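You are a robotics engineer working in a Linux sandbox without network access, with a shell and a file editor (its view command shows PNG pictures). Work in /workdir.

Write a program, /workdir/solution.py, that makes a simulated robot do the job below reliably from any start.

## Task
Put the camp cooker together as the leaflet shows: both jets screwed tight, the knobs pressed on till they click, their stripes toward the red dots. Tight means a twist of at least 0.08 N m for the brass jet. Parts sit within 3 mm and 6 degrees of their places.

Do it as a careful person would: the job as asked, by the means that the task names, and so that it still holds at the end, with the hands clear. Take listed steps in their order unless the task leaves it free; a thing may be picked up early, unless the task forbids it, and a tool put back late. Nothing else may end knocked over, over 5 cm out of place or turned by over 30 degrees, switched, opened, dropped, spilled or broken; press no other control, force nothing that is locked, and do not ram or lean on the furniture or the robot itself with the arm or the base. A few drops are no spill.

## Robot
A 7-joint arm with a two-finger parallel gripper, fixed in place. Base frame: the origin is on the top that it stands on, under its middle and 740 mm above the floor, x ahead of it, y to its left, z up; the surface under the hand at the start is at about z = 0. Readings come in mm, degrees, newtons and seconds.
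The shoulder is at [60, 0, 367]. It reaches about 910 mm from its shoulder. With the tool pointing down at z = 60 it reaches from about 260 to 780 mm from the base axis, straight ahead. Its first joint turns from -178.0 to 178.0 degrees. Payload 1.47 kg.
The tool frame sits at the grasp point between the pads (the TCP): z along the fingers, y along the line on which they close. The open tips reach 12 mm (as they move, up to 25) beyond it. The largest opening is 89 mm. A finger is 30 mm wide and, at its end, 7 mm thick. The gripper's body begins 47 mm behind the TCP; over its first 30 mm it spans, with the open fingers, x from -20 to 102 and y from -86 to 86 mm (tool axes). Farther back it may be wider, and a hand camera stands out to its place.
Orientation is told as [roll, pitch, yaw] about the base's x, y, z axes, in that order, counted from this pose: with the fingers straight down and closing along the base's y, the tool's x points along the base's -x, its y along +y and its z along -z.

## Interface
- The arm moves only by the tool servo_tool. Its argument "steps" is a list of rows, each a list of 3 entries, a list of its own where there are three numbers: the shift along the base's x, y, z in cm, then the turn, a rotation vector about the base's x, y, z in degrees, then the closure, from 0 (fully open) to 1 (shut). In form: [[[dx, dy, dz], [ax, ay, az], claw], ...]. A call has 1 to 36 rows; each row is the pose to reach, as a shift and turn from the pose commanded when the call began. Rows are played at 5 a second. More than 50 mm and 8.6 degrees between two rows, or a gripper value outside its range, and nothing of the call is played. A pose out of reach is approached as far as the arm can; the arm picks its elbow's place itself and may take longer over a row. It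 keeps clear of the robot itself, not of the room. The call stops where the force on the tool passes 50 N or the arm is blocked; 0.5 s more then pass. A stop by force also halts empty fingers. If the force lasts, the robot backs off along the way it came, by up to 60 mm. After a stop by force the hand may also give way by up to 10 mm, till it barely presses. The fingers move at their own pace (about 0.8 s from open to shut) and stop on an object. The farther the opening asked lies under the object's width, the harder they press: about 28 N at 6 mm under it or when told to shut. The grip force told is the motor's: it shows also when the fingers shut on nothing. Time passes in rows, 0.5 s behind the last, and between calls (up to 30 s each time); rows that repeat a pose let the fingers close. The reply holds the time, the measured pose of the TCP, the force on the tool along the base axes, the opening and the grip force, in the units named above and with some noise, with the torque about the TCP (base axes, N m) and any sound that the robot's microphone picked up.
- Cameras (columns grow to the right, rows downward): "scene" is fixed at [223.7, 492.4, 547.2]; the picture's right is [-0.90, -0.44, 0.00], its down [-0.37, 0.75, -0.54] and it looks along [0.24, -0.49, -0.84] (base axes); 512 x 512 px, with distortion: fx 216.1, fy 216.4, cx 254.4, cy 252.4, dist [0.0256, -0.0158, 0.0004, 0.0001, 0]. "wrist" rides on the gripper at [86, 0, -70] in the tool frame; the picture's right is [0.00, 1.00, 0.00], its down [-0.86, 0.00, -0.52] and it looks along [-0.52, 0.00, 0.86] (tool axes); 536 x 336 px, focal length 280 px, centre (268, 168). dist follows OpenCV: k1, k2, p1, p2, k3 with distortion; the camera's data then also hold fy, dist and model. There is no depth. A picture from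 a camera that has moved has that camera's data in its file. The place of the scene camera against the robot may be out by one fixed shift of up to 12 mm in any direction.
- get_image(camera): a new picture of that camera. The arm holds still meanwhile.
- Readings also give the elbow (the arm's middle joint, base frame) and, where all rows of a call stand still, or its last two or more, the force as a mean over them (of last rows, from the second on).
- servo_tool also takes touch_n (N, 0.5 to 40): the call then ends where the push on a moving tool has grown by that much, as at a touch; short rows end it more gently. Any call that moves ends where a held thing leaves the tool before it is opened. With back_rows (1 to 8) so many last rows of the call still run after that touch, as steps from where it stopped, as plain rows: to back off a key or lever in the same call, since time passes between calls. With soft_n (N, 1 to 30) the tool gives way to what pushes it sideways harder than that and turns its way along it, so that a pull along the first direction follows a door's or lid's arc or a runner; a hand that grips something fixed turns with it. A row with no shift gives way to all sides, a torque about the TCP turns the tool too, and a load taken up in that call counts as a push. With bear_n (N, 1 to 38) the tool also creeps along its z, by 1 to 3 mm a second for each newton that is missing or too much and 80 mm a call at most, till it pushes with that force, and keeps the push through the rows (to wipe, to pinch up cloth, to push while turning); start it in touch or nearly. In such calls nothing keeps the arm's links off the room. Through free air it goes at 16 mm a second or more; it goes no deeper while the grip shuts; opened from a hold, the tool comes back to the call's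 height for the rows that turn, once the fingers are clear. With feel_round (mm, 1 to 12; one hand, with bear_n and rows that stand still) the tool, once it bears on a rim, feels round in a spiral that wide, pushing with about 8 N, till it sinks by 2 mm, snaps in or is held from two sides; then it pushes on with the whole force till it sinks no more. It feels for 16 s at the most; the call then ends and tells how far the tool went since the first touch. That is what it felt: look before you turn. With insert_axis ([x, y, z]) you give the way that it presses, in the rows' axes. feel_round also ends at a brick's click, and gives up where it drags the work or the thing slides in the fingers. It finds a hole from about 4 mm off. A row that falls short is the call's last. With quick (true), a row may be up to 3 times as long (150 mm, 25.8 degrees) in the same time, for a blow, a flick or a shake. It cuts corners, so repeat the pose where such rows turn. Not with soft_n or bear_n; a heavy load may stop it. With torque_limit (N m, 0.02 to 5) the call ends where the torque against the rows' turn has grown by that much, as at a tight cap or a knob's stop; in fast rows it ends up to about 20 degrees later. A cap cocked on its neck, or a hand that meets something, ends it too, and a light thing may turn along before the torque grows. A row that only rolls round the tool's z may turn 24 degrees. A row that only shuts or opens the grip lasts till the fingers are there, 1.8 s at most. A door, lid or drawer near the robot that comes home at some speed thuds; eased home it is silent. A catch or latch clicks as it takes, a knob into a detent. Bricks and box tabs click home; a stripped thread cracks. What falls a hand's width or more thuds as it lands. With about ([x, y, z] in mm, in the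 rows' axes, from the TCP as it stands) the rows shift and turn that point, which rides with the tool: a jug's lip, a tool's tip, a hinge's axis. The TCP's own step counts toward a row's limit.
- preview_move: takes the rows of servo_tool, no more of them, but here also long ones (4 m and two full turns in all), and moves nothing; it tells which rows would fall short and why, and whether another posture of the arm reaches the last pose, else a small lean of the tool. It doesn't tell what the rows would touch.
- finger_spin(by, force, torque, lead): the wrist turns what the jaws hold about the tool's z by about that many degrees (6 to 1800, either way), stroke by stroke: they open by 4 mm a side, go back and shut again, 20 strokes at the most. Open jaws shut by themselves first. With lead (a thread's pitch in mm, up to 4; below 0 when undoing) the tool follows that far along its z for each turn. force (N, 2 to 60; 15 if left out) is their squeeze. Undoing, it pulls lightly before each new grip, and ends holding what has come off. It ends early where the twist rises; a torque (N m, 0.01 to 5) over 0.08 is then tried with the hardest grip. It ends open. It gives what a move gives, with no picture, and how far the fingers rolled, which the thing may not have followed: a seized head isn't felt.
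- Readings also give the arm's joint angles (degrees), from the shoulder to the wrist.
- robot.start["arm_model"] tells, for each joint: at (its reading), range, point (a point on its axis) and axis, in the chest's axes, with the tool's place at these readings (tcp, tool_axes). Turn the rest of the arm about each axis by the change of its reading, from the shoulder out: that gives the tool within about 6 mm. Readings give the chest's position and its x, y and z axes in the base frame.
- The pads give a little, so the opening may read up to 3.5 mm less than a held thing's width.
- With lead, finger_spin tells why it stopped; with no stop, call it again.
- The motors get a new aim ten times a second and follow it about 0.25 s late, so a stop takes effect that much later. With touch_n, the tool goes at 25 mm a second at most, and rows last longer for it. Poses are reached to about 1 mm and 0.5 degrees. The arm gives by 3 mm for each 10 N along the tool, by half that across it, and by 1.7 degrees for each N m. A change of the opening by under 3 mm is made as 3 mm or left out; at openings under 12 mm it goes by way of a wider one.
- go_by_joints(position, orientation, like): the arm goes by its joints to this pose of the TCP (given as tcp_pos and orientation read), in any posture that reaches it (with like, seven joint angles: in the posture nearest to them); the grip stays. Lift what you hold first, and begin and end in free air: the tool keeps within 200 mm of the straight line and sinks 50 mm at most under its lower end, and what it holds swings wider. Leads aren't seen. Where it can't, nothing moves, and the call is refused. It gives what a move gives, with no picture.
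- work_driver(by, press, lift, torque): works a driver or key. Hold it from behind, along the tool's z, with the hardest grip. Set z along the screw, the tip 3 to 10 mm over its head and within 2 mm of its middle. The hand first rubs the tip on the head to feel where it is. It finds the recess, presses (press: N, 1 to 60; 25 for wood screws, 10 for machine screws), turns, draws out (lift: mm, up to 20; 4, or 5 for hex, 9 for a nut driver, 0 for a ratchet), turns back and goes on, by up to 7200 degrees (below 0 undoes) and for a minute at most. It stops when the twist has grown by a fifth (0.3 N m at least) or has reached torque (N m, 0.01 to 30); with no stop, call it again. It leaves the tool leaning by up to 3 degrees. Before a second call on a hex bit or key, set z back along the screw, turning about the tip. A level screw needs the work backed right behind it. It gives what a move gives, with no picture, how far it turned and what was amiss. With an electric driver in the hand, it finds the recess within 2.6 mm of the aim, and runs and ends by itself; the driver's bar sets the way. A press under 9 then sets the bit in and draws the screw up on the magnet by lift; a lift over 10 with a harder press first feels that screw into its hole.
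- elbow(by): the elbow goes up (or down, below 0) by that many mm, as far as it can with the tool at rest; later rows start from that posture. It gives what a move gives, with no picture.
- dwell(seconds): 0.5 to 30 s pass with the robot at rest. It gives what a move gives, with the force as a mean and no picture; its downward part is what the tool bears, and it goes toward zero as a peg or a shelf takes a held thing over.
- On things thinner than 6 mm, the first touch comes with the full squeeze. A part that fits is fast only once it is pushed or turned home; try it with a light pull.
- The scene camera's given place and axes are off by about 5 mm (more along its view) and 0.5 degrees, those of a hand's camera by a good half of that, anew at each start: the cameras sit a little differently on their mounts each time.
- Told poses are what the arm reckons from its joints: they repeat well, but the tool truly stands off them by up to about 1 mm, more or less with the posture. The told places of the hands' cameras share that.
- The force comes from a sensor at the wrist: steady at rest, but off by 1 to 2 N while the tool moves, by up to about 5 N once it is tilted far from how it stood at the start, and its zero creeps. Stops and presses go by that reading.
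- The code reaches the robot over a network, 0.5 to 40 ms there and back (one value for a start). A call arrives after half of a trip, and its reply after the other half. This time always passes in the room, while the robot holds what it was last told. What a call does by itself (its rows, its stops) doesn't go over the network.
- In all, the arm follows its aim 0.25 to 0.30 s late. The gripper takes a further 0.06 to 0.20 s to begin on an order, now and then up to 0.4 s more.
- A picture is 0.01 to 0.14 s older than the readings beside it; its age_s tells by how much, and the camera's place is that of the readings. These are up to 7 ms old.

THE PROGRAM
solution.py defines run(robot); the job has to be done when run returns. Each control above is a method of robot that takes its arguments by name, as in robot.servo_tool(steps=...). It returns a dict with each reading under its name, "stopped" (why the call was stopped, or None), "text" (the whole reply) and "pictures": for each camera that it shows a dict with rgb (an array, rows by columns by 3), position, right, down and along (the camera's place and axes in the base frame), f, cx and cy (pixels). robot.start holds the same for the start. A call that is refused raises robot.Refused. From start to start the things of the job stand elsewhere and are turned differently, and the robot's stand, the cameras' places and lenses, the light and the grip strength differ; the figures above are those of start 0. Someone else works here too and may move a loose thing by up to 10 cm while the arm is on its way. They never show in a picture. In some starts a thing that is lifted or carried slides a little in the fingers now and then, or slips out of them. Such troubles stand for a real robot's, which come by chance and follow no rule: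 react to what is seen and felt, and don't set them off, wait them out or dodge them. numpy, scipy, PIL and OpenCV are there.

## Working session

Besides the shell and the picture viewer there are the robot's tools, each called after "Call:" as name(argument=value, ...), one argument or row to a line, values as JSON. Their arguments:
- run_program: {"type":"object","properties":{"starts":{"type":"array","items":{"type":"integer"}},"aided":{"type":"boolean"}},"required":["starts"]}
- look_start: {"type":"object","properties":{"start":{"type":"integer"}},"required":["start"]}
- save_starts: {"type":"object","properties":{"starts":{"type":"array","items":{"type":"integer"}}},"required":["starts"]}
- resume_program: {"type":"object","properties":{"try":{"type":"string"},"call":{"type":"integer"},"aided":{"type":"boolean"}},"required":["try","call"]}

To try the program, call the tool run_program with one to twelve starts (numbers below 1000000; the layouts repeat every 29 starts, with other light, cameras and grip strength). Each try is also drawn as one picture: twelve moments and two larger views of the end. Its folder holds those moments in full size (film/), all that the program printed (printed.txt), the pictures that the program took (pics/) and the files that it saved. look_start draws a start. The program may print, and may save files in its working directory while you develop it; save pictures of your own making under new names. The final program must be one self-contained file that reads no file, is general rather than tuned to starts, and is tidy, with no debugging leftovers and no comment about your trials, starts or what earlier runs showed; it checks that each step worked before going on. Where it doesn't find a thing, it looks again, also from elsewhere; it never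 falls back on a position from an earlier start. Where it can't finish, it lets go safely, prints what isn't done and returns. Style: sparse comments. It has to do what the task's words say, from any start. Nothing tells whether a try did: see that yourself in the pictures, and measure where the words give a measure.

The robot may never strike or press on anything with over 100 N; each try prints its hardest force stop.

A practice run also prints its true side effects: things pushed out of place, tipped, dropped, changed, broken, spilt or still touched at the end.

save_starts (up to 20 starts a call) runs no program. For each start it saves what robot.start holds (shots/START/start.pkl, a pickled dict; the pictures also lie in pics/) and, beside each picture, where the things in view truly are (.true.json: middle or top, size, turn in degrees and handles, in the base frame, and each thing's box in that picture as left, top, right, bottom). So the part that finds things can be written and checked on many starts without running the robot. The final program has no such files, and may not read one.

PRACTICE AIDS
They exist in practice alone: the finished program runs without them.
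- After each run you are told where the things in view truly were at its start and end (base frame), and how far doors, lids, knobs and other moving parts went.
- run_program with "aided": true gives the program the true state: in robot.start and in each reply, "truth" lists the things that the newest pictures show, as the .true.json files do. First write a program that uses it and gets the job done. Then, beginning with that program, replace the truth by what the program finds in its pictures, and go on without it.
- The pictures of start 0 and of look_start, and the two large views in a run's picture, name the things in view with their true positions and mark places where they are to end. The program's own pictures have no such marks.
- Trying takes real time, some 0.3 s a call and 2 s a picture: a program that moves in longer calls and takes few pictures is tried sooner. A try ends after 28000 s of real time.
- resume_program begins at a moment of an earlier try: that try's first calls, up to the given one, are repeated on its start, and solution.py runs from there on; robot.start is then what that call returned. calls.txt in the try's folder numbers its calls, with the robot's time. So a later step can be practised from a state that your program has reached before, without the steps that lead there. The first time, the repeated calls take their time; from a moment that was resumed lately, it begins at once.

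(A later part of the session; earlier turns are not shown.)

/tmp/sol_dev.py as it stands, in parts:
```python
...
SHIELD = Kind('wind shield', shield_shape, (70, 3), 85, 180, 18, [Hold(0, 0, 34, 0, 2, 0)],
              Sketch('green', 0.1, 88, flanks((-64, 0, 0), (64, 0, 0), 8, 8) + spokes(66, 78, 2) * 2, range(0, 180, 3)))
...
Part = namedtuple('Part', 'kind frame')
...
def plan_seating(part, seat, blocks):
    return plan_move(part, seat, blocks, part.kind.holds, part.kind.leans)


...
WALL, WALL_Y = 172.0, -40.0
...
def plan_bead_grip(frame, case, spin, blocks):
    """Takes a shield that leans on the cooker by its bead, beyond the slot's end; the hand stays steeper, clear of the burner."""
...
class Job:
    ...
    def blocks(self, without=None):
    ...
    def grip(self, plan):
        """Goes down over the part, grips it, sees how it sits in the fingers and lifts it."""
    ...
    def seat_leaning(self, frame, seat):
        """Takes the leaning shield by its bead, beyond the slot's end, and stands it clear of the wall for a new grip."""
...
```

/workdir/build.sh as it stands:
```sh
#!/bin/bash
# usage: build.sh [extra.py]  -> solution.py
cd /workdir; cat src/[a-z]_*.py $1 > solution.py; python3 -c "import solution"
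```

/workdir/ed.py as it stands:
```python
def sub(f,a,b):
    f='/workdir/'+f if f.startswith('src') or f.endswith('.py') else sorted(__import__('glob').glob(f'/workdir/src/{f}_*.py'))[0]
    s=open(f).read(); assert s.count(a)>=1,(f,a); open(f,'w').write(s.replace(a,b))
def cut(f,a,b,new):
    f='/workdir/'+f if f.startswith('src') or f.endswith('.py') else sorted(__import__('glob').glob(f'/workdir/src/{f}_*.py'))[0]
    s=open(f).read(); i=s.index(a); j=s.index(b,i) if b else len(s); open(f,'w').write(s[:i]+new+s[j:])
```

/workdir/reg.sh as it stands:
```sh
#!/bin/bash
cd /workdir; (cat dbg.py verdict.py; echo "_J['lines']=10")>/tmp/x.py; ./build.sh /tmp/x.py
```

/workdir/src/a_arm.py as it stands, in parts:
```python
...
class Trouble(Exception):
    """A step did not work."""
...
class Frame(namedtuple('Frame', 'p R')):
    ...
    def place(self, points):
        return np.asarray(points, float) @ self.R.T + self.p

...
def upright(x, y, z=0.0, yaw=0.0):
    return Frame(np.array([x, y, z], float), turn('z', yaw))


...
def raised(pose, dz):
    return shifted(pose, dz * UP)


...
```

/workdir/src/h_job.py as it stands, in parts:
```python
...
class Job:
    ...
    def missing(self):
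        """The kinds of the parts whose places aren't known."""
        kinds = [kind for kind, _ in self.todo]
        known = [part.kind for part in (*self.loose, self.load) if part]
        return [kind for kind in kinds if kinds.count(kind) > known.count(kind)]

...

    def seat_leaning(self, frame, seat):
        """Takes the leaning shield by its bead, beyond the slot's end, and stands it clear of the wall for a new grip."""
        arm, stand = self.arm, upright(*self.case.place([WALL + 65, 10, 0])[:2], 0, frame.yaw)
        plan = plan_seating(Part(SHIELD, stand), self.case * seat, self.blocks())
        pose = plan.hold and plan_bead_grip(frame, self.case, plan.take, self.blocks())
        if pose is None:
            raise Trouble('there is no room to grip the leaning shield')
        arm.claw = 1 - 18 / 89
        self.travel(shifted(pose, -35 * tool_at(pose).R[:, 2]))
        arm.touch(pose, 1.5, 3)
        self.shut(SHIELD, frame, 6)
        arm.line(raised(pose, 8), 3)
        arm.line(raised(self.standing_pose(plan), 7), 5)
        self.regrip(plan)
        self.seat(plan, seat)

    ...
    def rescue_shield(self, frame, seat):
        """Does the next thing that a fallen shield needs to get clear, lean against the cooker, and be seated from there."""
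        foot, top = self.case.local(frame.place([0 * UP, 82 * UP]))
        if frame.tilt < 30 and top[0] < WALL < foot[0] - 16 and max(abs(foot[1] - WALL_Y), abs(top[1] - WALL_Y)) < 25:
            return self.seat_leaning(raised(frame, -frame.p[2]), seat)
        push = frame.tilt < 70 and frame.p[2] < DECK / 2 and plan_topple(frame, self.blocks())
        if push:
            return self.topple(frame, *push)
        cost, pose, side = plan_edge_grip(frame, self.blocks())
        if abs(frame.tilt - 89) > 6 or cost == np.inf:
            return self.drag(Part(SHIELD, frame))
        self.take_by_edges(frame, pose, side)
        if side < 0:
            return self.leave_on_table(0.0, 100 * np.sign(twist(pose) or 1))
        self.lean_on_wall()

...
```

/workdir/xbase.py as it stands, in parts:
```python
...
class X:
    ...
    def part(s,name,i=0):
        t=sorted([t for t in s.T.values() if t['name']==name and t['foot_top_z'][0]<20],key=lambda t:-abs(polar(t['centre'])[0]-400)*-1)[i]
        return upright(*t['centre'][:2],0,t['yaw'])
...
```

```bash
cd /workdir && cat src/g_stray.py; cat src/e_parts.py
```

```text
# ---------------------------------------------------------------- setting a fallen part right

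# A regrip: the pose that takes a part, its width there, and the lean and twist at which to leave it.
Regrip = namedtuple('Regrip', 'cost pose width lean twist')
# The cooker's right wall, and the place along it for leaning a shield.
WALL, WALL_Y = 172.0, -40.0


def awkwardness(pose, opening, blocks):
    """Infinite where the arm can't take the pose or the hand has no room."""
    if strain(pose) > 20 or abs(twist(pose)) > 150:
        return np.inf
    wrist = wrist_point(pose) + grid(50, 50, [-55])
    room = min(gap(blocks, tool_at(pose).place(hand_points(opening))), gap(blocks, wrist), wrist[0, 2] - 15)
    return strain(pose) + (twist(pose) / 90) ** 2 + max(0, 10 - room) ** 2 / 5 if room > 0.5 else np.inf


def lowest(pose, points):
    return tool_at(pose).place(points)[:, 2].min()


def plan_regrip(part, blocks):
    """Takes the part across its waist, so that a change of lean stands it up; failing that, by its ends, to move it clear."""
    (kind, frame), best = part, Regrip(np.inf, None, 0, 0, 0)
    body, hold, axis = BODIES[kind], (kind.spare_holds + kind.holds)[0], frame.R[:, 2]
    frame = raised(frame, -body.lowest(frame) * (body.lowest(frame) < 2.5))
    corners, floor = frame.place(body.corners), body.lowest(frame) + 1.2
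    steepest, most_lift, falls_back = (-72, 5, 80) if kind in CAPS else (-50, 4, 100)
    for heading in frame.yaw + np.arange(0, 360, 90 if kind is SUPPORT else 5):
        across, ahead = axes(heading, 0)[:, 1], unit(heading)
        askew, tilt = np.degrees(np.arcsin(min(abs(axis @ across), 1))), np.degrees(np.arctan2(axis @ ahead, axis[2]))
        by_ends = abs(axis @ ahead) < 0.1 and askew > 45 and body.size < 60
        if askew > 15 and not by_ends:
            continue
        waist = frame.place(body.middle if by_ends or kind is JET else (hold.tips + 6.5) * UP) + hold.y * across
        width = np.ptp(corners @ across) if by_ends else hold.width
        tips = [(x, 0, finger_reach(width)) for x in (-15, 15)]
        turned = wrap(heading - np.degrees(np.arctan2(axis[1], axis[0]))) if 20 < frame.tilt < 160 else 180 * (tilt < 0)
        for lean in range(-30, 36, 5):
            leave = lean if by_ends else np.clip(lean - tilt, steepest, 35)
            left = abs(tilt - lean + leave)
            for x in range(-10, 11, 5):
                pose = Pose(waist - axes(heading, lean) @ [x, 0, finger_reach(width) - 6.5], heading, lean)
                lift = max(floor - lowest(pose, tips), 0)
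                pose = raised(pose, lift)
                held, leaving = tool_at(pose).local(corners), pose._replace(lean=leave)
                fall = max(lowest(leaving, held) - lowest(leaving, tips), 0)
                cost = (40 if by_ends else (askew / 4) ** 2 + left / 4 + 8 * (left > 30)) + lift ** 2 + fall / 2 + (x / 8) ** 2
                cost += (lean / 30) ** 2 + (leave / 40) ** 2 + 6 * (leave > 25) + 60 * (left > falls_back)
                if lift < most_lift and cost < best.cost:
                    cost += awkwardness(pose, width + 14, blocks)
                    if cost < best.cost:
                        best = Regrip(cost, pose, width, leave, np.clip(turned, -110, 110) * (left > 20 or by_ends))
    return best


def plan_rest(start, lean, turned, points, blocks, table):
    """A pose, at the lean and about the twist, in which the points of hand and load meet the table on a free spot."""
    best = np.inf, None
    for cost, spot in free_spots(table, blocks):
        for change in (0, 20, -20, 40, -40) if lean >= -30 else (0, 30, -30, 45, -45, 60, -60):
            pose = Pose(spot, polar(spot)[1] + turned * (lean >= -30) + change, lean)
            pose = raised(pose, -lowest(pose, points))
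            total = cost / 2 + np.linalg.norm(spot - start) / 40 + abs(change) / 10
            room = gap(blocks, tool_at(pose).place(points)) if total < best[0] else 0
            if room > 12:
                best = min(best, (total + (40 - room) / 3 + awkwardness(pose, 60, blocks), pose), key=lambda b: b[0])
    return best[1]


def plan_edge_grip(frame, blocks):
    """The pose that spans a flat shield from edge to edge, as (cost, pose, side); side is 1 where the bead is on its left."""
    options = []
    for side in (1, -1):
        heading = np.degrees(np.arctan2(frame.R[1, 2], frame.R[0, 2])) - 90 * side
        for along in (0, 20, -20, 40, -40):
            p = frame.place([along, 0, 42.5])
            pose = Pose(np.array([*p[:2], (p[2] - 2) * (p[2] > 6) + finger_reach(89)]), heading, 0.0)
            options.append((awkwardness(raised(pose, 4), 97, blocks) + abs(along) / 5 + 25 * (side < 0), pose, side))
    return min(options, key=lambda option: option[0])


def wall_pose(case):
    """The pose that leans a shield, held by its edges, against the cooker's right wall."""
    pose = Pose(case.place([WALL + 38, WALL_Y, 9.5]), case.yaw + 90, 0.0, 56.0)
    return pose._replace(p=tool_at(pose).place([0, -42.5, -12.5]))


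def plan_stand(start, seat, blocks, table):
    """A plan that seats a shield from a free spot near the start."""
    for _, spot in sorted(free_spots(table, blocks), key=lambda s: s[0] + np.linalg.norm(s[1] - start) / 20)[:40]:
        stand = upright(*spot, polar(spot)[1])
        plan = plan_seating(Part(SHIELD, stand), seat, blocks)
        if plan.hold and gap(blocks, stand.place(SHIELD.points)) > 25:
            return plan
    raise Trouble('there is no free spot on the table')


def plan_bead_grip(frame, case, spin, blocks):
    """Takes a shield that leans on the cooker by its bead, beyond the slot's end; the hand stays steeper, clear of the burner."""
    steeper = nudged(frame, np.array([0, 0, 0, 0, 10, 0]), case._replace(p=frame.place(82 * UP)))
    hold = Hold(frame.local(case.place([WALL, WALL_Y - 53, DECK]))[0] * unit(spin)[0], 0, 71, 0, 6, 0)
    poses = [pose_of(steeper * tool_at(grasp_pose(hold, upright(0, 0), spin, lean))) for lean in LEANS]
    cost, pose = min(((abs(pose.lean) / 3 + awkwardness(pose, 18, blocks), pose) for pose in poses), key=lambda option: option[0])
    return pose if cost < np.inf else None


def plan_topple(frame, blocks):
    """A pose for the shut fingers behind a leaning shield's top, or else at its end, and the level push that brings it down."""
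    down, bearing = -frame.R[:, 2] * [1, 1, 0], polar(frame.p)[1]
    down, outward = down / np.linalg.norm(down), unit(bearing + wrap(frame.yaw - bearing, 180))
    pushes = [(abs(x) / 10, frame.place([x, 0, 82]) - 14 * down, 100 * down + 50 * outward) for x in (0, -30, 30, -55, 55)]
    pushes.append((50, frame.place(20 * UP) - 95 * outward - 5 * UP, 135 * outward))
    best = np.inf, None
    for cost, tips, way in pushes:
        for pose in (grasp_pose(Hold(0, 0, 0, 0, 0, 0), upright(*tips, frame.yaw), spin, lean) for spin in (0, 180) for lean in LEANS):
            total = cost + abs(pose.lean) / 3 + sum(awkwardness(shifted(pose, 6 * UP + t * way), 0, blocks) for t in (0, 1))
            best = min(best, (total, (pose, way)), key=lambda option: option[0])
    return best[1]


def plan_drag(part, blocks):
    """The pose that presses on a part, and the level shift that brings the part into the open."""
    kind, frame = part
    shadow, corners = frame.place(kind.points) * [1, 1, 0], frame.place(BODIES[kind].corners)
    way = max((60 * unit(a) for a in range(0, 360, 15)),
              key=lambda way: gap(blocks, shadow + way) + 2 * gap(blocks, shadow + way / 3) - abs(polar(shadow.mean(0) + way)[0] - 400) / 15)
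    if kind is SHIELD and frame.tilt > 35:
        spots = frame.place([(x, 0, z) for x in (0, -35, 35) for z in (20, 42, 65)])
    else:
        spots = [np.array([*frame.place((84 if kind is SHIELD else kind.height / 2) * UP)[:2], corners[:, 2].max()])]
    poses = [Pose(spot - finger_reach(0) * axes(heading, lean)[:, 2], heading, lean) for spot in spots
             for heading in frame.yaw + np.arange(0, 360, 90 if kind is SHIELD else 30) for lean in (0, 12, -12, 24, -24)]
    cost, pose = min(((awkwardness(raised(pose, 5), 0, blocks) + awkwardness(shifted(pose, 5 * UP + way), 0, blocks)
                       + pose.p[2] / 3 + abs(pose.lean) / 2, pose) for pose in poses), key=lambda option: option[0])
    if cost == np.inf:
        raise Trouble(f'there is no room to reach the {kind.name}')
    return pose, way


def jet_shape(eye):
    return outline(eye, [(7.8, 0.3), (7.8, 10.7), (6.4, 11.9)], 32, 0)


def dish_shape(eye):
    return np.vstack([circle(45.15, 14, 48), circle(42.6, 14, 48), circle(15.7, 2, 32)])


def ring_shape(radius):
    return lambda eye: np.vstack([circle(radius, 34, 48), circle(16.2, 34, 28)])


def cap_shape(radius):
    return lambda eye: outline(eye, [(radius, 7), (radius, 13)], 48, 1)


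def knob_shape(eye):
    """The stripe points along x."""
    base = outline(eye, [(14.7, 0.3), (14.7, 10.4)], 32, 1)
    fin = rectangle(0, 0, 14.3, 3.7, 25, [10, 4], 1)
    sight = base[:, :3] - eye
    behind_fin = [np.all(np.abs(eye[:2] + sight[:, :2] * ((z - eye[2]) / sight[:, 2:])) < [15, 4.5], axis=1) for z in range(11, 26, 2)]
    sight = fin[:, :3] - eye
    clear = np.linalg.norm(eye[:2] + sight[:, :2] * ((10.4 - eye[2]) / sight[:, 2:]), axis=1) > 15.5
    far = (sight * fin[:, 3:6]).sum(1) > 0
    return np.vstack([base[~np.any(behind_fin, axis=0)], fin[clear & far], rectangle(7.5, 0, 6.05, 2.05, 25, [7, 2], -1)])


def support_shape(eye):
    rows = []
    for (x, y), (x2, y2) in zip(CORNERS, CORNERS[1:] + CORNERS[:1]):
        rows += [bar(eye, (x / 10, y / 10, 61.5), (x, y, 61.5), 2.35, 10, 7), rod(eye, (x, y, 28), (x2, y2, 28), 1.8, 7)]
        if np.hypot(x - eye[0], y - eye[1]) > 0.25 * eye[2]:
            rows.append(rod(eye, (x, y, -3), (x, y, 50), 2.75, 7))
    return np.vstack(rows)


def bead_ends(eye):
    return np.vstack([stroke((end, y - 0.7, z), (end, y + 0.7, z), (np.sign(end), 0, 0), 6, 0)
                      for end in (-70, 70) for z in [82 + (-2.4 if (eye[0] - end) * end > 0 else 2.4)] for y in (-1.8, 1.8)])


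def shield_shape(eye):
    """The bead along the top and, from the side, the upright edges."""
    rows = [rod(eye, (-70, 0, 82), (70, 0, 82), 3, 24, 0), bead_ends(eye)]
    if abs(eye[1]) > 15:
        rows += [stroke((end, 0, 25), (end, 0, 78), (np.sign(end), 0, 0), 14, 0) for end in (-70, 70)]
    return np.vstack(rows)


def spokes(inside, outside, count=12):
    return [(inside * unit(a), outside * unit(a)) for a in np.arange(count) * 360 / count]


def flanks(a, b, width, count):
    side = np.cross(np.subtract(b, a), UP)
    side *= width / np.linalg.norm(side)
    return [(p, p + s * side) for p in np.linspace(a, b, count) for s in (-1, 1)]


# A sketch finds a thing from above: at a height, a tint is stronger at the first point of each pair.
Sketch = namedtuple('Sketch', 'tint contrast height pairs yaws')
# A hold: the fingertips' place on the part (lowest corner's height), the tool's heading there, the part's
# width there, and how far the fingers shift along the part when the tool leans.
Hold = namedtuple('Hold', 'x y tips heading width shift')
LEANS = sorted(range(-30, 31, 3), key=abs)


class Kind:
    """symmetry is the least turn that leaves the part the same; entry is how far it goes down into its seat;
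    sag is how far it can slide down in the fingers and still be held."""

    def __init__(self, name, shape, half, height, symmetry, entry, holds, sketch):
        self.name, self.shape, self.half, self.height = name, shape, half, height
        self.symmetry, self.entry, self.holds, self.sketch = symmetry, entry, holds, sketch
        self.spare_holds, self.slack, self.sag, self.leans = [], 18.0, 0.0, LEANS
        if len(half) == 1:
            self.blocks, rim = [(0, 0, 0, 0, 0, half[0], height)], circle(half[0], 0, 16)
        else:
            self.blocks, rim = [(0, 0, 0, *half, 0, height)], rectangle(0, 0, *half, 0, [12, 8], 0)
        self.points = np.vstack([rim[:, :3], rim[::2, :3] / 2, rim[:, :3] + height * UP])


def ring(name, radius):
    return Kind(name, ring_shape(radius + 0.05), (radius,), 34, 0, 12.5, [Hold(0, 0, 19, 0, 2 * radius, 0)],
                Sketch('pale', 0.1, 34, spokes(radius - 3, radius + 4) + spokes(19, 12, 8), [0]))


def cap(name, radius):
    return Kind(name, cap_shape(radius - 0.1), (radius,), 15, 0, 7, [Hold(0, 0, 3.5, 0, 2 * radius, 6)],
                Sketch('dark', 0.5, 11, spokes(radius - 3, radius + 4), [0]))


JET = Kind('brass jet', jet_shape, (8,), 13, 0, 8, [Hold(0, 0, 2.5, 0, 16, 8)], Sketch('yellow', 0.4, 7, spokes(3, 14, 8), [0]))
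JET.leans = [0]
DISH = Kind('drip dish', dish_shape, (45,), 14, 0, 14, [Hold(0, y, 4.5, 0, 5, 0) for y in (42.5, -42.5)],
            Sketch('pale', 0.1, 4, spokes(21, 10) + spokes(36, 54), [0]))
RINGS = ring('large burner ring', 27), ring('small burner ring', 22)
CAPS = cap('large burner cap', 29), cap('small burner cap', 24)
SUPPORT = Kind('pan support', support_shape, (45, 45), 62, 90, 8, [Hold(0, 0, 48, 0, 37, 0)],
               Sketch('dark', 0.4, 58, [pair for x, y in CORNERS for pair in flanks((x / 3, y / 3, 0), (x * 0.8, y * 0.8, 0), 9, 3)],
                      range(0, 90, 5)))
SUPPORT.blocks = [(0, 0, 45, 58, 0, 3, 62), (0, 0, -45, 58, 0, 3, 62), (0, 0, 0, 41, 41, 3, 31)]
KNOB = Kind('gas knob', knob_shape, (15,), 25, 360, 9, [Hold(0, 0, 11.3, heading, 10, 8) for heading in (0, 180)],
            Sketch('dark', 0.5, 9, spokes(10, 22), [0]))
KNOB.spare_holds = [Hold(0, 0, 2.5, heading, 29.4, 8) for heading in range(0, 360, 30)]
SHIELD = Kind('wind shield', shield_shape, (70, 3), 85, 180, 18, [Hold(0, 0, 34, 0, 2, 0)],
              Sketch('green', 0.1, 88, flanks((-64, 0, 0), (64, 0, 0), 8, 8) + spokes(66, 78, 2) * 2, range(0, 180, 3)))
SHIELD.spare_holds, SHIELD.slack, SHIELD.sag, SHIELD.leans = [Hold(0, 0, 60, 0, 6, 0)], 13.0, 38.0, LEANS[:11]
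RACK = Kind('bay of the rack', None, (58, 22), 21, 180, 0, [], None)
SOCKETS = Sketch('dark', 0.3, 62, [np.add(pair, [x + dx, dy, 0]) for x in SIDES for dx, dy in CORNERS for pair in spokes(1, 14, 4)],
                 range(0, 180, 2))
# The two dark drawings at the leaflet's foot: points in them, and the ways from there to bare paper.
DRAWINGS = {(-143, 17): [(-18, 0), (0, -13)], (-120, 36): [(-45, 0), (0, 27)], (-82, 30): [(55, 0), (0, 28)], (-60, 22): [(18, 0), (8, -18)],
            (-136, 32): [(-55, 0)], (-92, 11): [(75, 0)], (-102, 42): [(70, 0)], (48, 22): [(-16, 0)], (149, 22): [(16, 0)],
            (73, 25): [(-58, 0), (0, 24)], (124, 25): [(60, 0), (0, 24)], (98, 34): [(-90, 0)], (98, 16): [(90, 0)]}
LEAFLET = Sketch('dark', 0.6, 42, [((x, y, 0), (x + dx, y + dy, 0)) for (x, y), ways in DRAWINGS.items() for dx, dy in ways],
                 np.arange(-130, -49, 1.5))
```

```bash
cd /workdir
cp -r src src_bak7; ./py <<'E'
from ed import *
sub('h','''    def seat_leaning(self, frame, seat):
        """Takes the leaning shield by its bead, beyond the slot's end, and stands it clear of the wall for a new grip."""
        arm, stand = self.arm, upright(*self.case.place([WALL + 65, 10, 0])[:2], 0, frame.yaw)
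        plan = plan_seating(Part(SHIELD, stand), self.case * seat, self.blocks())
        pose = plan.hold and plan_bead_grip(frame, self.case, plan.take, self.blocks())
        if pose is None:
            raise Trouble('there is no room to grip the leaning shield')
        arm.claw''','''    def seat_leaning(self, frame, pose, plan, seat):
        """Takes the leaning shield by its bead and stands it clear of the wall for a new grip."""
        arm = self.arm
        arm.claw''')
sub('h','''            return self.seat_leaning(raised(frame, -frame.p[2]), seat)
''','''            stand, resting = upright(*self.case.place([WALL + 65, 10, 0])[:2], 0, frame.yaw), raised(frame, -frame.p[2])
            plan = plan_seating(Part(SHIELD, stand), self.case * seat, self.blocks())
            pose = plan.hold and plan_bead_grip(resting, self.case, plan.take, self.blocks())
            if pose:
                return self.seat_leaning(resting, pose, plan, seat)
''')
sub('h',"known = [part.kind for part in (*self.loose, self.load) if part]\n","known = [part.kind for part in (*self.loose, self.load) if part] + [SHIELD] * len(self.waiting)\n")
E
grep -n "seat_leaning" *.py src/*.py | grep -v solution; cat dbg.py | head -80; cat src/a_arm.py
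```

```text
_tmp.py:2:sub('h','''    def seat_leaning(self, frame, seat):
_tmp.py:9:        arm.claw''','''    def seat_leaning(self, frame, pose, plan, seat):
_tmp.py:13:sub('h','''            return self.seat_leaning(raised(frame, -frame.p[2]), seat)
_tmp.py:18:                return self.seat_leaning(resting, pose, plan, seat)
dbg.py:91:_wrap(Job, 'seat_leaning', before=lambda job, f, s: _log('LEANS take', job.case.local(f.p)))
src/h_job.py:573:    def seat_leaning(self, frame, pose, plan, seat):
src/h_job.py:601:                return self.seat_leaning(resting, pose, plan, seat)


# ======== development log (not part of the final file)
np.set_printoptions(precision=1, suppress=True, linewidth=200)
import pickle as _pk, traceback as _tb, time as _time
_J = {}
_L = []
def _log(*a): _L.append(' '.join(map(str, ('[%d #%d %.0fs]' % (_J.get('n', 0), _J.get('pic', 0), _J.get('t', 0)), *a))))
def _wrap(cls, name, after=None, before=None):
    f = getattr(cls, name) if isinstance(cls, type) else cls[name]
    def g(*a, **k):
        if before: before(*a, **k)
        r = f(*a, **k)
        if after: after(r, *a, **k)
        return r
    setattr(cls, name, g) if isinstance(cls, type) else cls.__setitem__(name, g)
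class _R:
    Refused = None
    def __init__(s, r): s.r = r; s.start = r.start; s.Refused = r.Refused
    def __getattr__(s, name):
        def call(**k):
            _J['n'] = _J.get('n', 0) + 1
            o = getattr(s.r, name)(**k); _J['t'] = o.get('t', _J.get('t', 0))
            if name == 'get_image': _J['pic'] = _J.get('pic', 0) + 1
            if 'truth' in o: _J['truth'] = o['truth']
            if 'joint angles' in o: _J['last'] = o
            st = o.get('stopped')
            so = [l for l in o['text'].split('\n') if l.startswith('stops so far')]
            if so and so != _J.get('so'): _J['so'] = so; _log('STOP FORCE', so[0][13:], name, (st or '')[:70], o['tcp_pos'], o['joint angles'], o['wrist_force'])
            if name == 'finger_spin': _log('spin', o['tcp_pos'], st and st[:60], o.get('fingers rolled'), o.get('strokes'), o['wrist_torque'], o['width'])
            elif (st and 'changed by as much' not in st and 'sank' not in st) or 'out of reach' in o['text']: _log('STOP', name, st, o['tcp_pos'], o['wrist_force'], o['joint angles'], o['text'][-150:].replace('\n', '|') if not st else '')
            if 'heard' in o: _log('heard', o['heard'], o['wrist_force'])
            return o
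        return call
def _fit_log(r, shape, frame, views, spread, *a, **k):
    if _J.get('fit'):
        d = frame.inverse() * r[0]; ax = views[0].tool.R
        _log('   ', _J['fit'], (r[0].p - frame.p) @ ax, Rotation.from_matrix(r[0].R @ frame.R.T).as_rotvec(degrees=True) @ ax, '%.2f' % r[1])
_wrap(globals(), 'fit', _fit_log)
def _tag(name):
    f = getattr(Job, name)
    def g(*a, **k):
        old = _J.get('fit'); _J['fit'] = name
        try: return f(*a, **k)
        finally: _J['fit'] = old
    setattr(Job, name, g)
for _n in ('grip', 'check_load', 'check_case', 'lean_on_wall'): _tag(_n)
def _mute(name):
    f = globals()[name]
    def g(*a, **k):
        old = _J.get('fit'); _J['fit'] = None
        try: return f(*a, **k)
        finally: _J['fit'] = old
    globals()[name] = g
_mute('find_stray'); _mute('find_parts'); _mute('find_case')
def _plan_log(p, job, kind, seat):
    if p.hold is None: return _log('NO PLAN TROUBLE', kind.name, p.part.frame.p)
    a, b = grasp_pose(p.hold, p.part.frame, p.take, p.lean), grasp_pose(p.hold, p.seat, p.leave, p.lean)
    _log(kind.name.upper(), p.part.frame.p[:2], 'cost %.0f lean %d' % (p.cost, p.lean), 'detour' * (p.seat is not seat), *['r%d b%d t%d' % (*polar(q.p), twist(q)) for q in (a, b)])
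_wrap(Job, 'choose', _plan_log)
def _touch_log(r, arm, goal, *a, **k):
    if r: _log('    touch', arm.tool.p - goal.p, arm.force, 'w', arm.width)
_wrap(Arm, 'touch', _touch_log)
_wrap(Job, 'thread', lambda r, job, pose: _log('    felt', (job.arm.tool.p - pose.p) @ turn('z', pose.heading)))
_wrap(Job, 'take', lambda r, job, plan: _log('    width', job.arm.width))
_wrap(Job, 'survey', lambda r, job: _log('SURVEY', len(job.loose), 'of', len(job.todo), job.case.p, '%.1f' % job.case.yaw, job.mount, job.leaflet and job.leaflet.p))
_wrap(Job, '__init__', lambda r, job, robot: _J.update(job=job))
def _trouble(s, *a): Exception.__init__(s, *a); _log('TROUBLE', *a)
Trouble.__init__ = _trouble
_KINDS = {k.name: k for k in (JET, DISH, *RINGS, *CAPS, SUPPORT, KNOB, SHIELD)}
_SNAP = {}
def _f(f): return f and (f.p.tolist(), f.R.tolist())
def _F(f): return f and Frame(np.array(f[0]), np.array(f[1]))
def _snap(job, *a):
    _SNAP[_J.get('n', 0)] = dict(front=job.front.yaw, mount=job.mount.tolist(), case=_f(job.case), leaflet=_f(job.leaflet), loose=[(p.kind.name, _f(p.frame)) for p in job.loose],
        table=[p.tolist() for p in job.table], rack=[_f(f.frame) for f in job.rack], done=len(job.done), claw=job.arm.claw)
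_wrap(Job, 'advance', before=lambda job: job.case and job.astray is None and _snap(job))
_tag('looks_seated')
_wrap(globals(), 'face_tint', lambda r, place, view: _log('FACE %.2f' % r, view.sees(place.place([[(x, 0, z) for x in range(-60, 61, 5)] for z in (44, 118)])).sum(1), place.local(view.camera.p)))
_wrap(Job, 'find_again', lambda r, job, part, view: _log('    again', part.frame.local(r.p), '%.1f' % (r.yaw - part.frame.yaw)))
"""Assemble the camp cooker with the hand's camera and the wrist's force sensor.

Lengths are in mm and angles in degrees. A tool pose is a point, a heading (the side
that the hand's camera stands out to), a lean about the closing line, toward the camera,
and a roll to the side.
"""
from collections import namedtuple
from contextlib import suppress

import cv2
import numpy as np
from scipy.ndimage import gaussian_filter1d
from scipy.optimize import least_squares
from scipy.sparse import diags
from scipy.sparse.csgraph import dijkstra
from scipy.spatial.transform import Rotation

UP = np.array([0.0, 0.0, 1.0])
SHOULDER = np.array([60.0, 0.0, 367.0])
POST = np.array([-110.0, 160.0, 0.0])
Pose = namedtuple('Pose', 'p heading lean roll', defaults=[0.0])


class Trouble(Exception):
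    """A step did not work."""


class Lost(Trouble):
    """Things are not where they were seen."""


class Frame(namedtuple('Frame', 'p R')):
    """A place and its axes."""

    def place(self, points):
        return np.asarray(points, float) @ self.R.T + self.p

    def local(self, points):
        return (np.asarray(points, float) - self.p) @ self.R

    def __mul__(self, other):
        return Frame(self.place(other.p), self.R @ other.R)

    def inverse(self):
        return Frame(-self.p @ self.R, self.R.T)

    @property
    def yaw(self):
        return np.degrees(np.arctan2(self.R[1, 0], self.R[0, 0]))

    @property
    def tilt(self):
        return np.degrees(np.arccos(min(self.R[2, 2], 1.0)))


def upright(x, y, z=0.0, yaw=0.0):
    return Frame(np.array([x, y, z], float), turn('z', yaw))


def close_to(a, b, shift, swing):
    change = a.inverse() * b
    return np.linalg.norm(change.p) < shift and abs(change.yaw) < swing


def wrap(angle, period=360.0):
    return (angle + period / 2) % period - period / 2


def turn(axis, angle):
    return Rotation.from_euler(axis, angle, degrees=True).as_matrix()


def unit(angle):
    return np.array([np.cos(np.radians(angle)), np.sin(np.radians(angle)), 0.0])


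def axes(heading, lean, roll=0.0):
    return turn('ZYX', [heading, lean, roll]) @ np.diag([1.0, -1.0, -1.0])


def polar(p):
    x, y = p[0] - SHOULDER[0], p[1]
    return np.hypot(x, y), np.degrees(np.arctan2(y, x))


def from_polar(radius, bearing, z):
    return SHOULDER * [1, 1, 0] + radius * unit(bearing) + z * UP


def twist(pose):
    """The roll of the last joint that a pose needs, roughly."""
    return wrap(pose.heading - polar(pose.p)[1])


def facing(bearing):
    """The base's frame, turned about the first joint."""
    return upright(SHOULDER[0], 0, 0, bearing) * upright(-SHOULDER[0], 0)


def dodge(pose):
    """How far the elbow has to swing aside for the arm to reach round the stand's post."""
    return max(polar(pose.p)[1] - 88, 0.0)


def raised(pose, dz):
    return shifted(pose, dz * UP)


def shifted(pose, way):
    return pose._replace(p=pose.p + way)


def wrist_point(pose):
    """Where the sixth joint stands when the elbow is upright."""
    z = tool_at(pose).R[:, 2]
    top = pose.p - 247 * z
    out = unit(polar(top)[1])
    out = out - z * (out @ z)
    return top - 76 * out / np.linalg.norm(out)


def strain(pose):
    """By how much a pose is too near or too far, bends the wrist back, or brings the arm too close to the stand's post."""
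    wrist, z = wrist_point(pose), tool_at(pose).R[:, 2]
    (radius, bearing), span = polar(wrist), np.linalg.norm(wrist - SHOULDER)
    rise = np.arctan2(wrist[2] - SHOULDER[2], radius) + np.arccos(np.clip((span ** 2 - 34700) / (595 * span), -1, 1))
    elbow = from_polar(298 * np.cos(rise), bearing, SHOULDER[2] + 298 * np.sin(rise))
    tool_pitch, forearm_pitch = (np.degrees(np.arctan2(way @ unit(bearing), -way[2])) for way in (z, wrist - elbow))
    to_post = min(np.linalg.norm((p - POST)[:2]) for p in (facing(-dodge(pose)).place(elbow), wrist))
    return max(0.0, 146 - radius, span - 625, (125 - to_post) / 2, 5 * (tool_pitch - forearm_pitch - 66))


def eased(pose):
    """The pose, shifted outward or inward till the arm takes it without strain."""
    step = unit(polar(pose.p)[1]) * (3 if polar(wrist_point(pose))[0] < 380 else -3)
    for _ in range(100):
        if strain(pose) == 0:
            break
        pose = shifted(pose, step)
    return pose


def tool_at(pose):
    return Frame(pose.p, axes(*pose[1:]))


def pose_of(tool):
    return Pose(tool.p.copy(), *Rotation.from_matrix(tool.R @ np.diag([1, -1, -1])).as_euler('ZYX', degrees=True))


def straight(a, b, step):
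    swing = wrap(np.subtract(b[1:], a[1:]))
    n = int(max(np.linalg.norm(b.p - a.p) / step, np.abs(swing).sum() / 8)) + 1
    return [Pose(a.p + (b.p - a.p) * t, *(a[1:] + swing * t)) for t in np.arange(1, n + 1) / n]


class Arm:
    """Plays absolute poses, keeping track of the pose that is commanded."""

    def __init__(self, robot):
        self.robot = robot
        self.claw, self.heard, self.cramped = 0.0, '', False
        self.read(robot.start)
        self.aim = self.tool

    def read(self, reply):
        self.tool = Frame(np.array(reply['tcp_pos'], float), turn('xyz', reply['orientation']) @ np.diag([-1.0, 1.0, -1.0]))
        self.width, self.joints = reply['width'], np.array(reply['joint angles'], float)
        self.force, self.torque = np.array(reply['wrist_force'], float), reply['wrist_torque'][2]
        self.heard += str(reply.get('heard', ''))
        return reply

    @property
    def pose(self):
        return pose_of(self.aim)

    def through(self, poses, step):
        return [row for a, b in zip([self.pose] + poses, poses) for row in straight(a, b, step)]

    def play(self, poses, **options):
        """Returns why the arm stopped, or None."""
        tools = [tool_at(pose) for pose in self.through(poses, 48)]
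        for first in range(0, len(tools), 36):
            rows = [[((tool.p - self.aim.p) / 10).tolist(), Rotation.from_matrix(tool.R @ self.aim.R.T).as_rotvec(degrees=True).tolist(),
                     self.claw] for tool in tools[first:first + 36]]
            reply = self.read(self.robot.servo_tool(steps=rows, **options))
            self.aim = tools[first + len(rows) - 1]
            if reply['stopped'] or 'out of reach' in reply['text']:
                self.aim, self.cramped = self.tool, not reply['stopped']
                return reply['stopped'] or 'out of reach'
        return None

    def follow(self, poses):
        stopped = self.play(poses)
        if stopped:
            raise Trouble(stopped)

    def line(self, goal, step=20.0):
        self.follow(straight(self.pose, goal, step) + [goal])

    def touch(self, goal, step=2.0, force=4.0):
        """Moves toward the goal, and tells whether something was in the way."""
        return self.play(straight(self.pose, goal, step), touch_n=force) is not None

    def wipe(self, goal):
        """Moves to the goal while bearing down lightly."""
        self.play(straight(self.pose, goal, 3), bear_n=6)
        self.aim = self.tool

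    def feel(self):
        """Bears down lightly and feels round for a hole; tells whether it found one."""
        rows = [[[0, 0, 0], [0, 0, 0], self.claw]] * 2
        reply = self.read(self.robot.servo_tool(steps=rows, bear_n=9, feel_round=4, insert_axis=[0, 0, -1]))
        self.aim = self.tool
        return 'sank' in (reply['stopped'] or '')

    def hop(self, pose, like=None):
        """Goes by the joints, so that the elbow ends as upright as the post allows."""
        orientation = Rotation.from_matrix(tool_at(pose).R @ np.diag([-1, 1, -1])).as_euler('xyz', degrees=True)
        aside = dodge(pose)
        like = like or [polar(pose.p)[1] - aside, -20, aside, 140, -aside, 50, aside - twist(pose)]
        reply = self.read(self.robot.go_by_joints(position=pose.p.tolist(), orientation=orientation.tolist(), like=like))
        self.aim = self.tool if reply['stopped'] else tool_at(pose)
        if reply['stopped']:
            raise Trouble(reply['stopped'])
        self.follow([pose])

    def set_elbow(self, aside):
        first, second, third, *rest = self.joints.tolist()
        if abs(third - aside) > 14:
            with suppress(self.robot.Refused):
                self.hop(self.pose, [first + third - aside, second, aside, *rest])

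    def glide(self, way, step):
        """Follows a way round the robot; the elbow sags sideways in swings and turns, and is set right again."""
        rows = self.through(way, step)
        while rows:
            start = self.pose
            swung = [abs(polar(row.p)[1] - polar(start.p)[1]) > 35 or abs(dodge(row) - dodge(start)) > 15
                     or abs(twist(row) - twist(start)) > polar(row.p)[0] / 4 for row in rows]
            count = swung.index(True) + 1 if any(swung) else len(rows)
            self.follow(rows[:count])
            self.set_elbow(max(dodge(row) for row in rows[count - 1:]))
            rows = rows[count:]

    def untangle(self):
        """Brings the arm back to its usual posture if it has left it; drawing the hand outward frees the elbow from the post."""
        for _ in range(5 * bool(self.cramped or abs(self.joints[2]) > 35 or abs(self.joints[4]) > 85 or self.pose.lean < -35)):
            blocked = self.play(rise(self.pose, 200))
            (radius, bearing), self.cramped = polar(self.tool.p), False
            if not blocked:
                with suppress(self.robot.Refused):
                    return self.hop(eased(Pose(from_polar(max(radius, 340), bearing, 240), bearing, 0.0)))
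            self.touch(shifted(self.pose, 35 * np.sign(450 - radius) * unit(bearing) + 10 * UP), 8)

    def jaws(self, opening):
        self.claw = float(np.clip(1 - opening / 89.0, 0, 1))
        self.play([self.pose])
```

```bash
cd /workdir && sed -i "s/before=lambda job, f, s: _log('LEANS take'/before=lambda job, f, *s: _log('LEANS take'/" dbg.py && ./reg.sh && cat verdict.py && sed -n 80,140p dbg.py
```

```text
_MID = {JET: 76, DISH: 62, RINGS[0]: 74, RINGS[1]: 74, CAPS[0]: 93, CAPS[1]: 93, SUPPORT: 86, KNOB: 70, SHIELD: 97.7}
_run2 = _run
def _run(robot):
    _run2(robot)
    job = _J['job']
    if "truth" not in robot.start or job.case is None: return
    n, T = len(_L), []
    for k in (0, 1):
        job.arm.hop(eased(Pose(job.case.p + 330 * UP - 60 * unit(polar(job.case.p)[1]) + 90 * (2 * k - 1) * job.case.R[:, 0], polar(job.case.p)[1], -10)))
        job.look(); T += _J['truth']
    out = []
    def near(kind, p): return min([t for t in T if t['name'] == kind.name], key=lambda t: np.linalg.norm(t['centre'] - p), default=None)
    pairs = [(np.array([*s.p[:2], _MID[k]]), near(k, job.case.place([*s.p[:2], _MID[k]]))) for k, s in STEPS[2:12]]
    pairs = [(a, np.array(t['centre'], float)) for a, t in pairs if t and np.linalg.norm(t['centre'] - job.case.place(a)) < 9]
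    if len(pairs) > 3:
        x = least_squares(lambda x: np.concatenate([(upright(x[0], x[1], 0, x[2]).place(a) - b)[:2] for a, b in pairs]), [*job.case.p[:2], job.case.yaw], loss='soft_l1').x
        job.case = upright(x[0], x[1], 0, x[2])
    for i, (kind, seat) in enumerate(STEPS):
        p = job.case.place([*seat.p[:2], _MID[kind]])
        c = sorted([t for t in T if t['name'] == kind.name], key=lambda t: np.linalg.norm(t['centre'] - p))
        if not c or kind is JET and np.linalg.norm(c[0]['centre'] - p) > 50:
            out += ['%d unseen' % i] * (kind not in (JET, *RINGS)); continue
        e = (c[0]['centre'] - p) @ job.case.R; yaw = wrap(c[0]["yaw"] - job.case.yaw - seat.yaw * (kind is not KNOB), kind.symmetry or 1)
        if np.linalg.norm(e[:2]) > 2.6 or abs(e[2]) > 1.4 or c[0]['tilt'] > 4 or abs(yaw) > 3.5:
            out.append('%d %s %s tilt %d yaw %.0f' % (i, kind.name, e, c[0]['tilt'], yaw))
    print('tilts', [t['tilt'] for t in {tuple(t['centre']): t for t in T if t['name'] == SHIELD.name}.values()])
    print('VERDICT', '; '.join(out) or 'all right')
_wrap(Job, 'find_again', lambda r, job, part, view: _log('    again', part.frame.local(r.p), '%.1f' % (r.yaw - part.frame.yaw)))
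_wrap(globals(), 'bead_offset', lambda r, place, view: _log('      bead', r, [(place.local(c), t) for c, t in _near(SHIELD, place.p)]))
def _near(kind, p):
    T = sorted([t for t in _J.get('truth', []) if t['name'] == kind.name], key=lambda t: np.linalg.norm(np.array(t['centre']) - p))
    return [(np.array(t['centre']), t['tilt']) for t in T[:1]]
_wrap(Job, 'seek', lambda r, job, kind, *a: _log('SEEK', kind.name, '%.2f' % r[0], *([r[1].place(BODIES[kind].middle), 'tilt %.0f' % r[1].tilt, _near(kind, r[1].p)] if r[1] else [])))
_wrap(globals(), 'plan_regrip', lambda r, *a: _log('REGRIP cost %.0f' % r.cost, *([r.pose.p, 'tw %.0f' % twist(r.pose), r.pose.lean, '->', r.lean, '%.0f' % r.twist] if r.pose else [])))
_wrap(globals(), 'plan_rest', lambda r, *a: _log('  rest', r and (r.p, round(twist(r)))))
_wrap(Job, 'drag', before=lambda *a: _log('DRAG'))
_wrap(Job, 'take_by_edges', before=lambda job, f, pose, side: _log('EDGES', side, '%.0f' % twist(pose)))
_wrap(Job, 'lean_on_wall', lambda r, job: _log('LEANS'))
_wrap(Job, 'seat_leaning', before=lambda job, f, *s: _log('LEANS take', job.case.local(f.p)))
def _restore(d):
    survey = Job.survey
    def first(job):
        Job.survey = survey; job.lost = False; job.front = facing(d.get('front', 0))
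        job.mount, job.case, job.leaflet = np.r_[d['mount'], 0, 0, 0][:9], _F(d['case']), _F(d['leaflet'])
        job.loose = [Part(_KINDS[n], _F(f)) for n, f in d['loose']]; job.table = [np.array(p) for p in d['table']] + list(job.leaflet.place([(-200, 60, 0), (200, 60, 0)])); job.rack = [Part(RACK, _F(f)) for f in d['rack']]
        job.done, job.todo, job.arm.claw = list(STEPS[:d['done']]), list(STEPS[d['done']:]), d['claw']
    Job.survey = first
_run = run
def run(robot):
    t0 = _time.process_time()
    try: _run(_R(robot))
    except Exception: print(_tb.format_exc()[-600:])
    __import__('json').dump(_SNAP, open('snap.json', 'w'))
    open('log.txt', 'w').write('\n'.join(_L))
    print('\n'.join([l[:110] for l in _L if any(w in l for w in ('TROUBLE', 'FORCE', 'SURVEY', 'detour', 'SEEK', 'REGRIP', 'DRAG', 'EDGES', 'LEANS'))][:_J.get('lines', 18)]))
    print('END', _J['t'], 'todo', [k.name for k, _ in _J['job'].todo])
    _log('END cpu %.0f' % (_time.process_time() - t0))
_wrap(Arm, 'set_elbow', lambda r, arm, aside: aside > 5 and _log('      elbow %.0f b %.0f' % (aside, polar(arm.tool.p)[1]), _J['j0'], '->', arm.joints), before=lambda arm, aside: _J.update(j0=arm.joints[:3]))
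_wrap(globals(), 'bead_shift', lambda r, f, view: _log('    shift %.1f' % r, [f.local(c) for c, t in _near(SHIELD, f.p)]))
_wrap(Job, 'topple', before=lambda job, f, pose, way: _log('LEANS topple', job.case.local(pose.p), way @ job.case.R))
_wrap(Job, 'regrip', before=lambda job, plan: _log('LEANS regrip', plan.part.frame.p, plan.lean))
```

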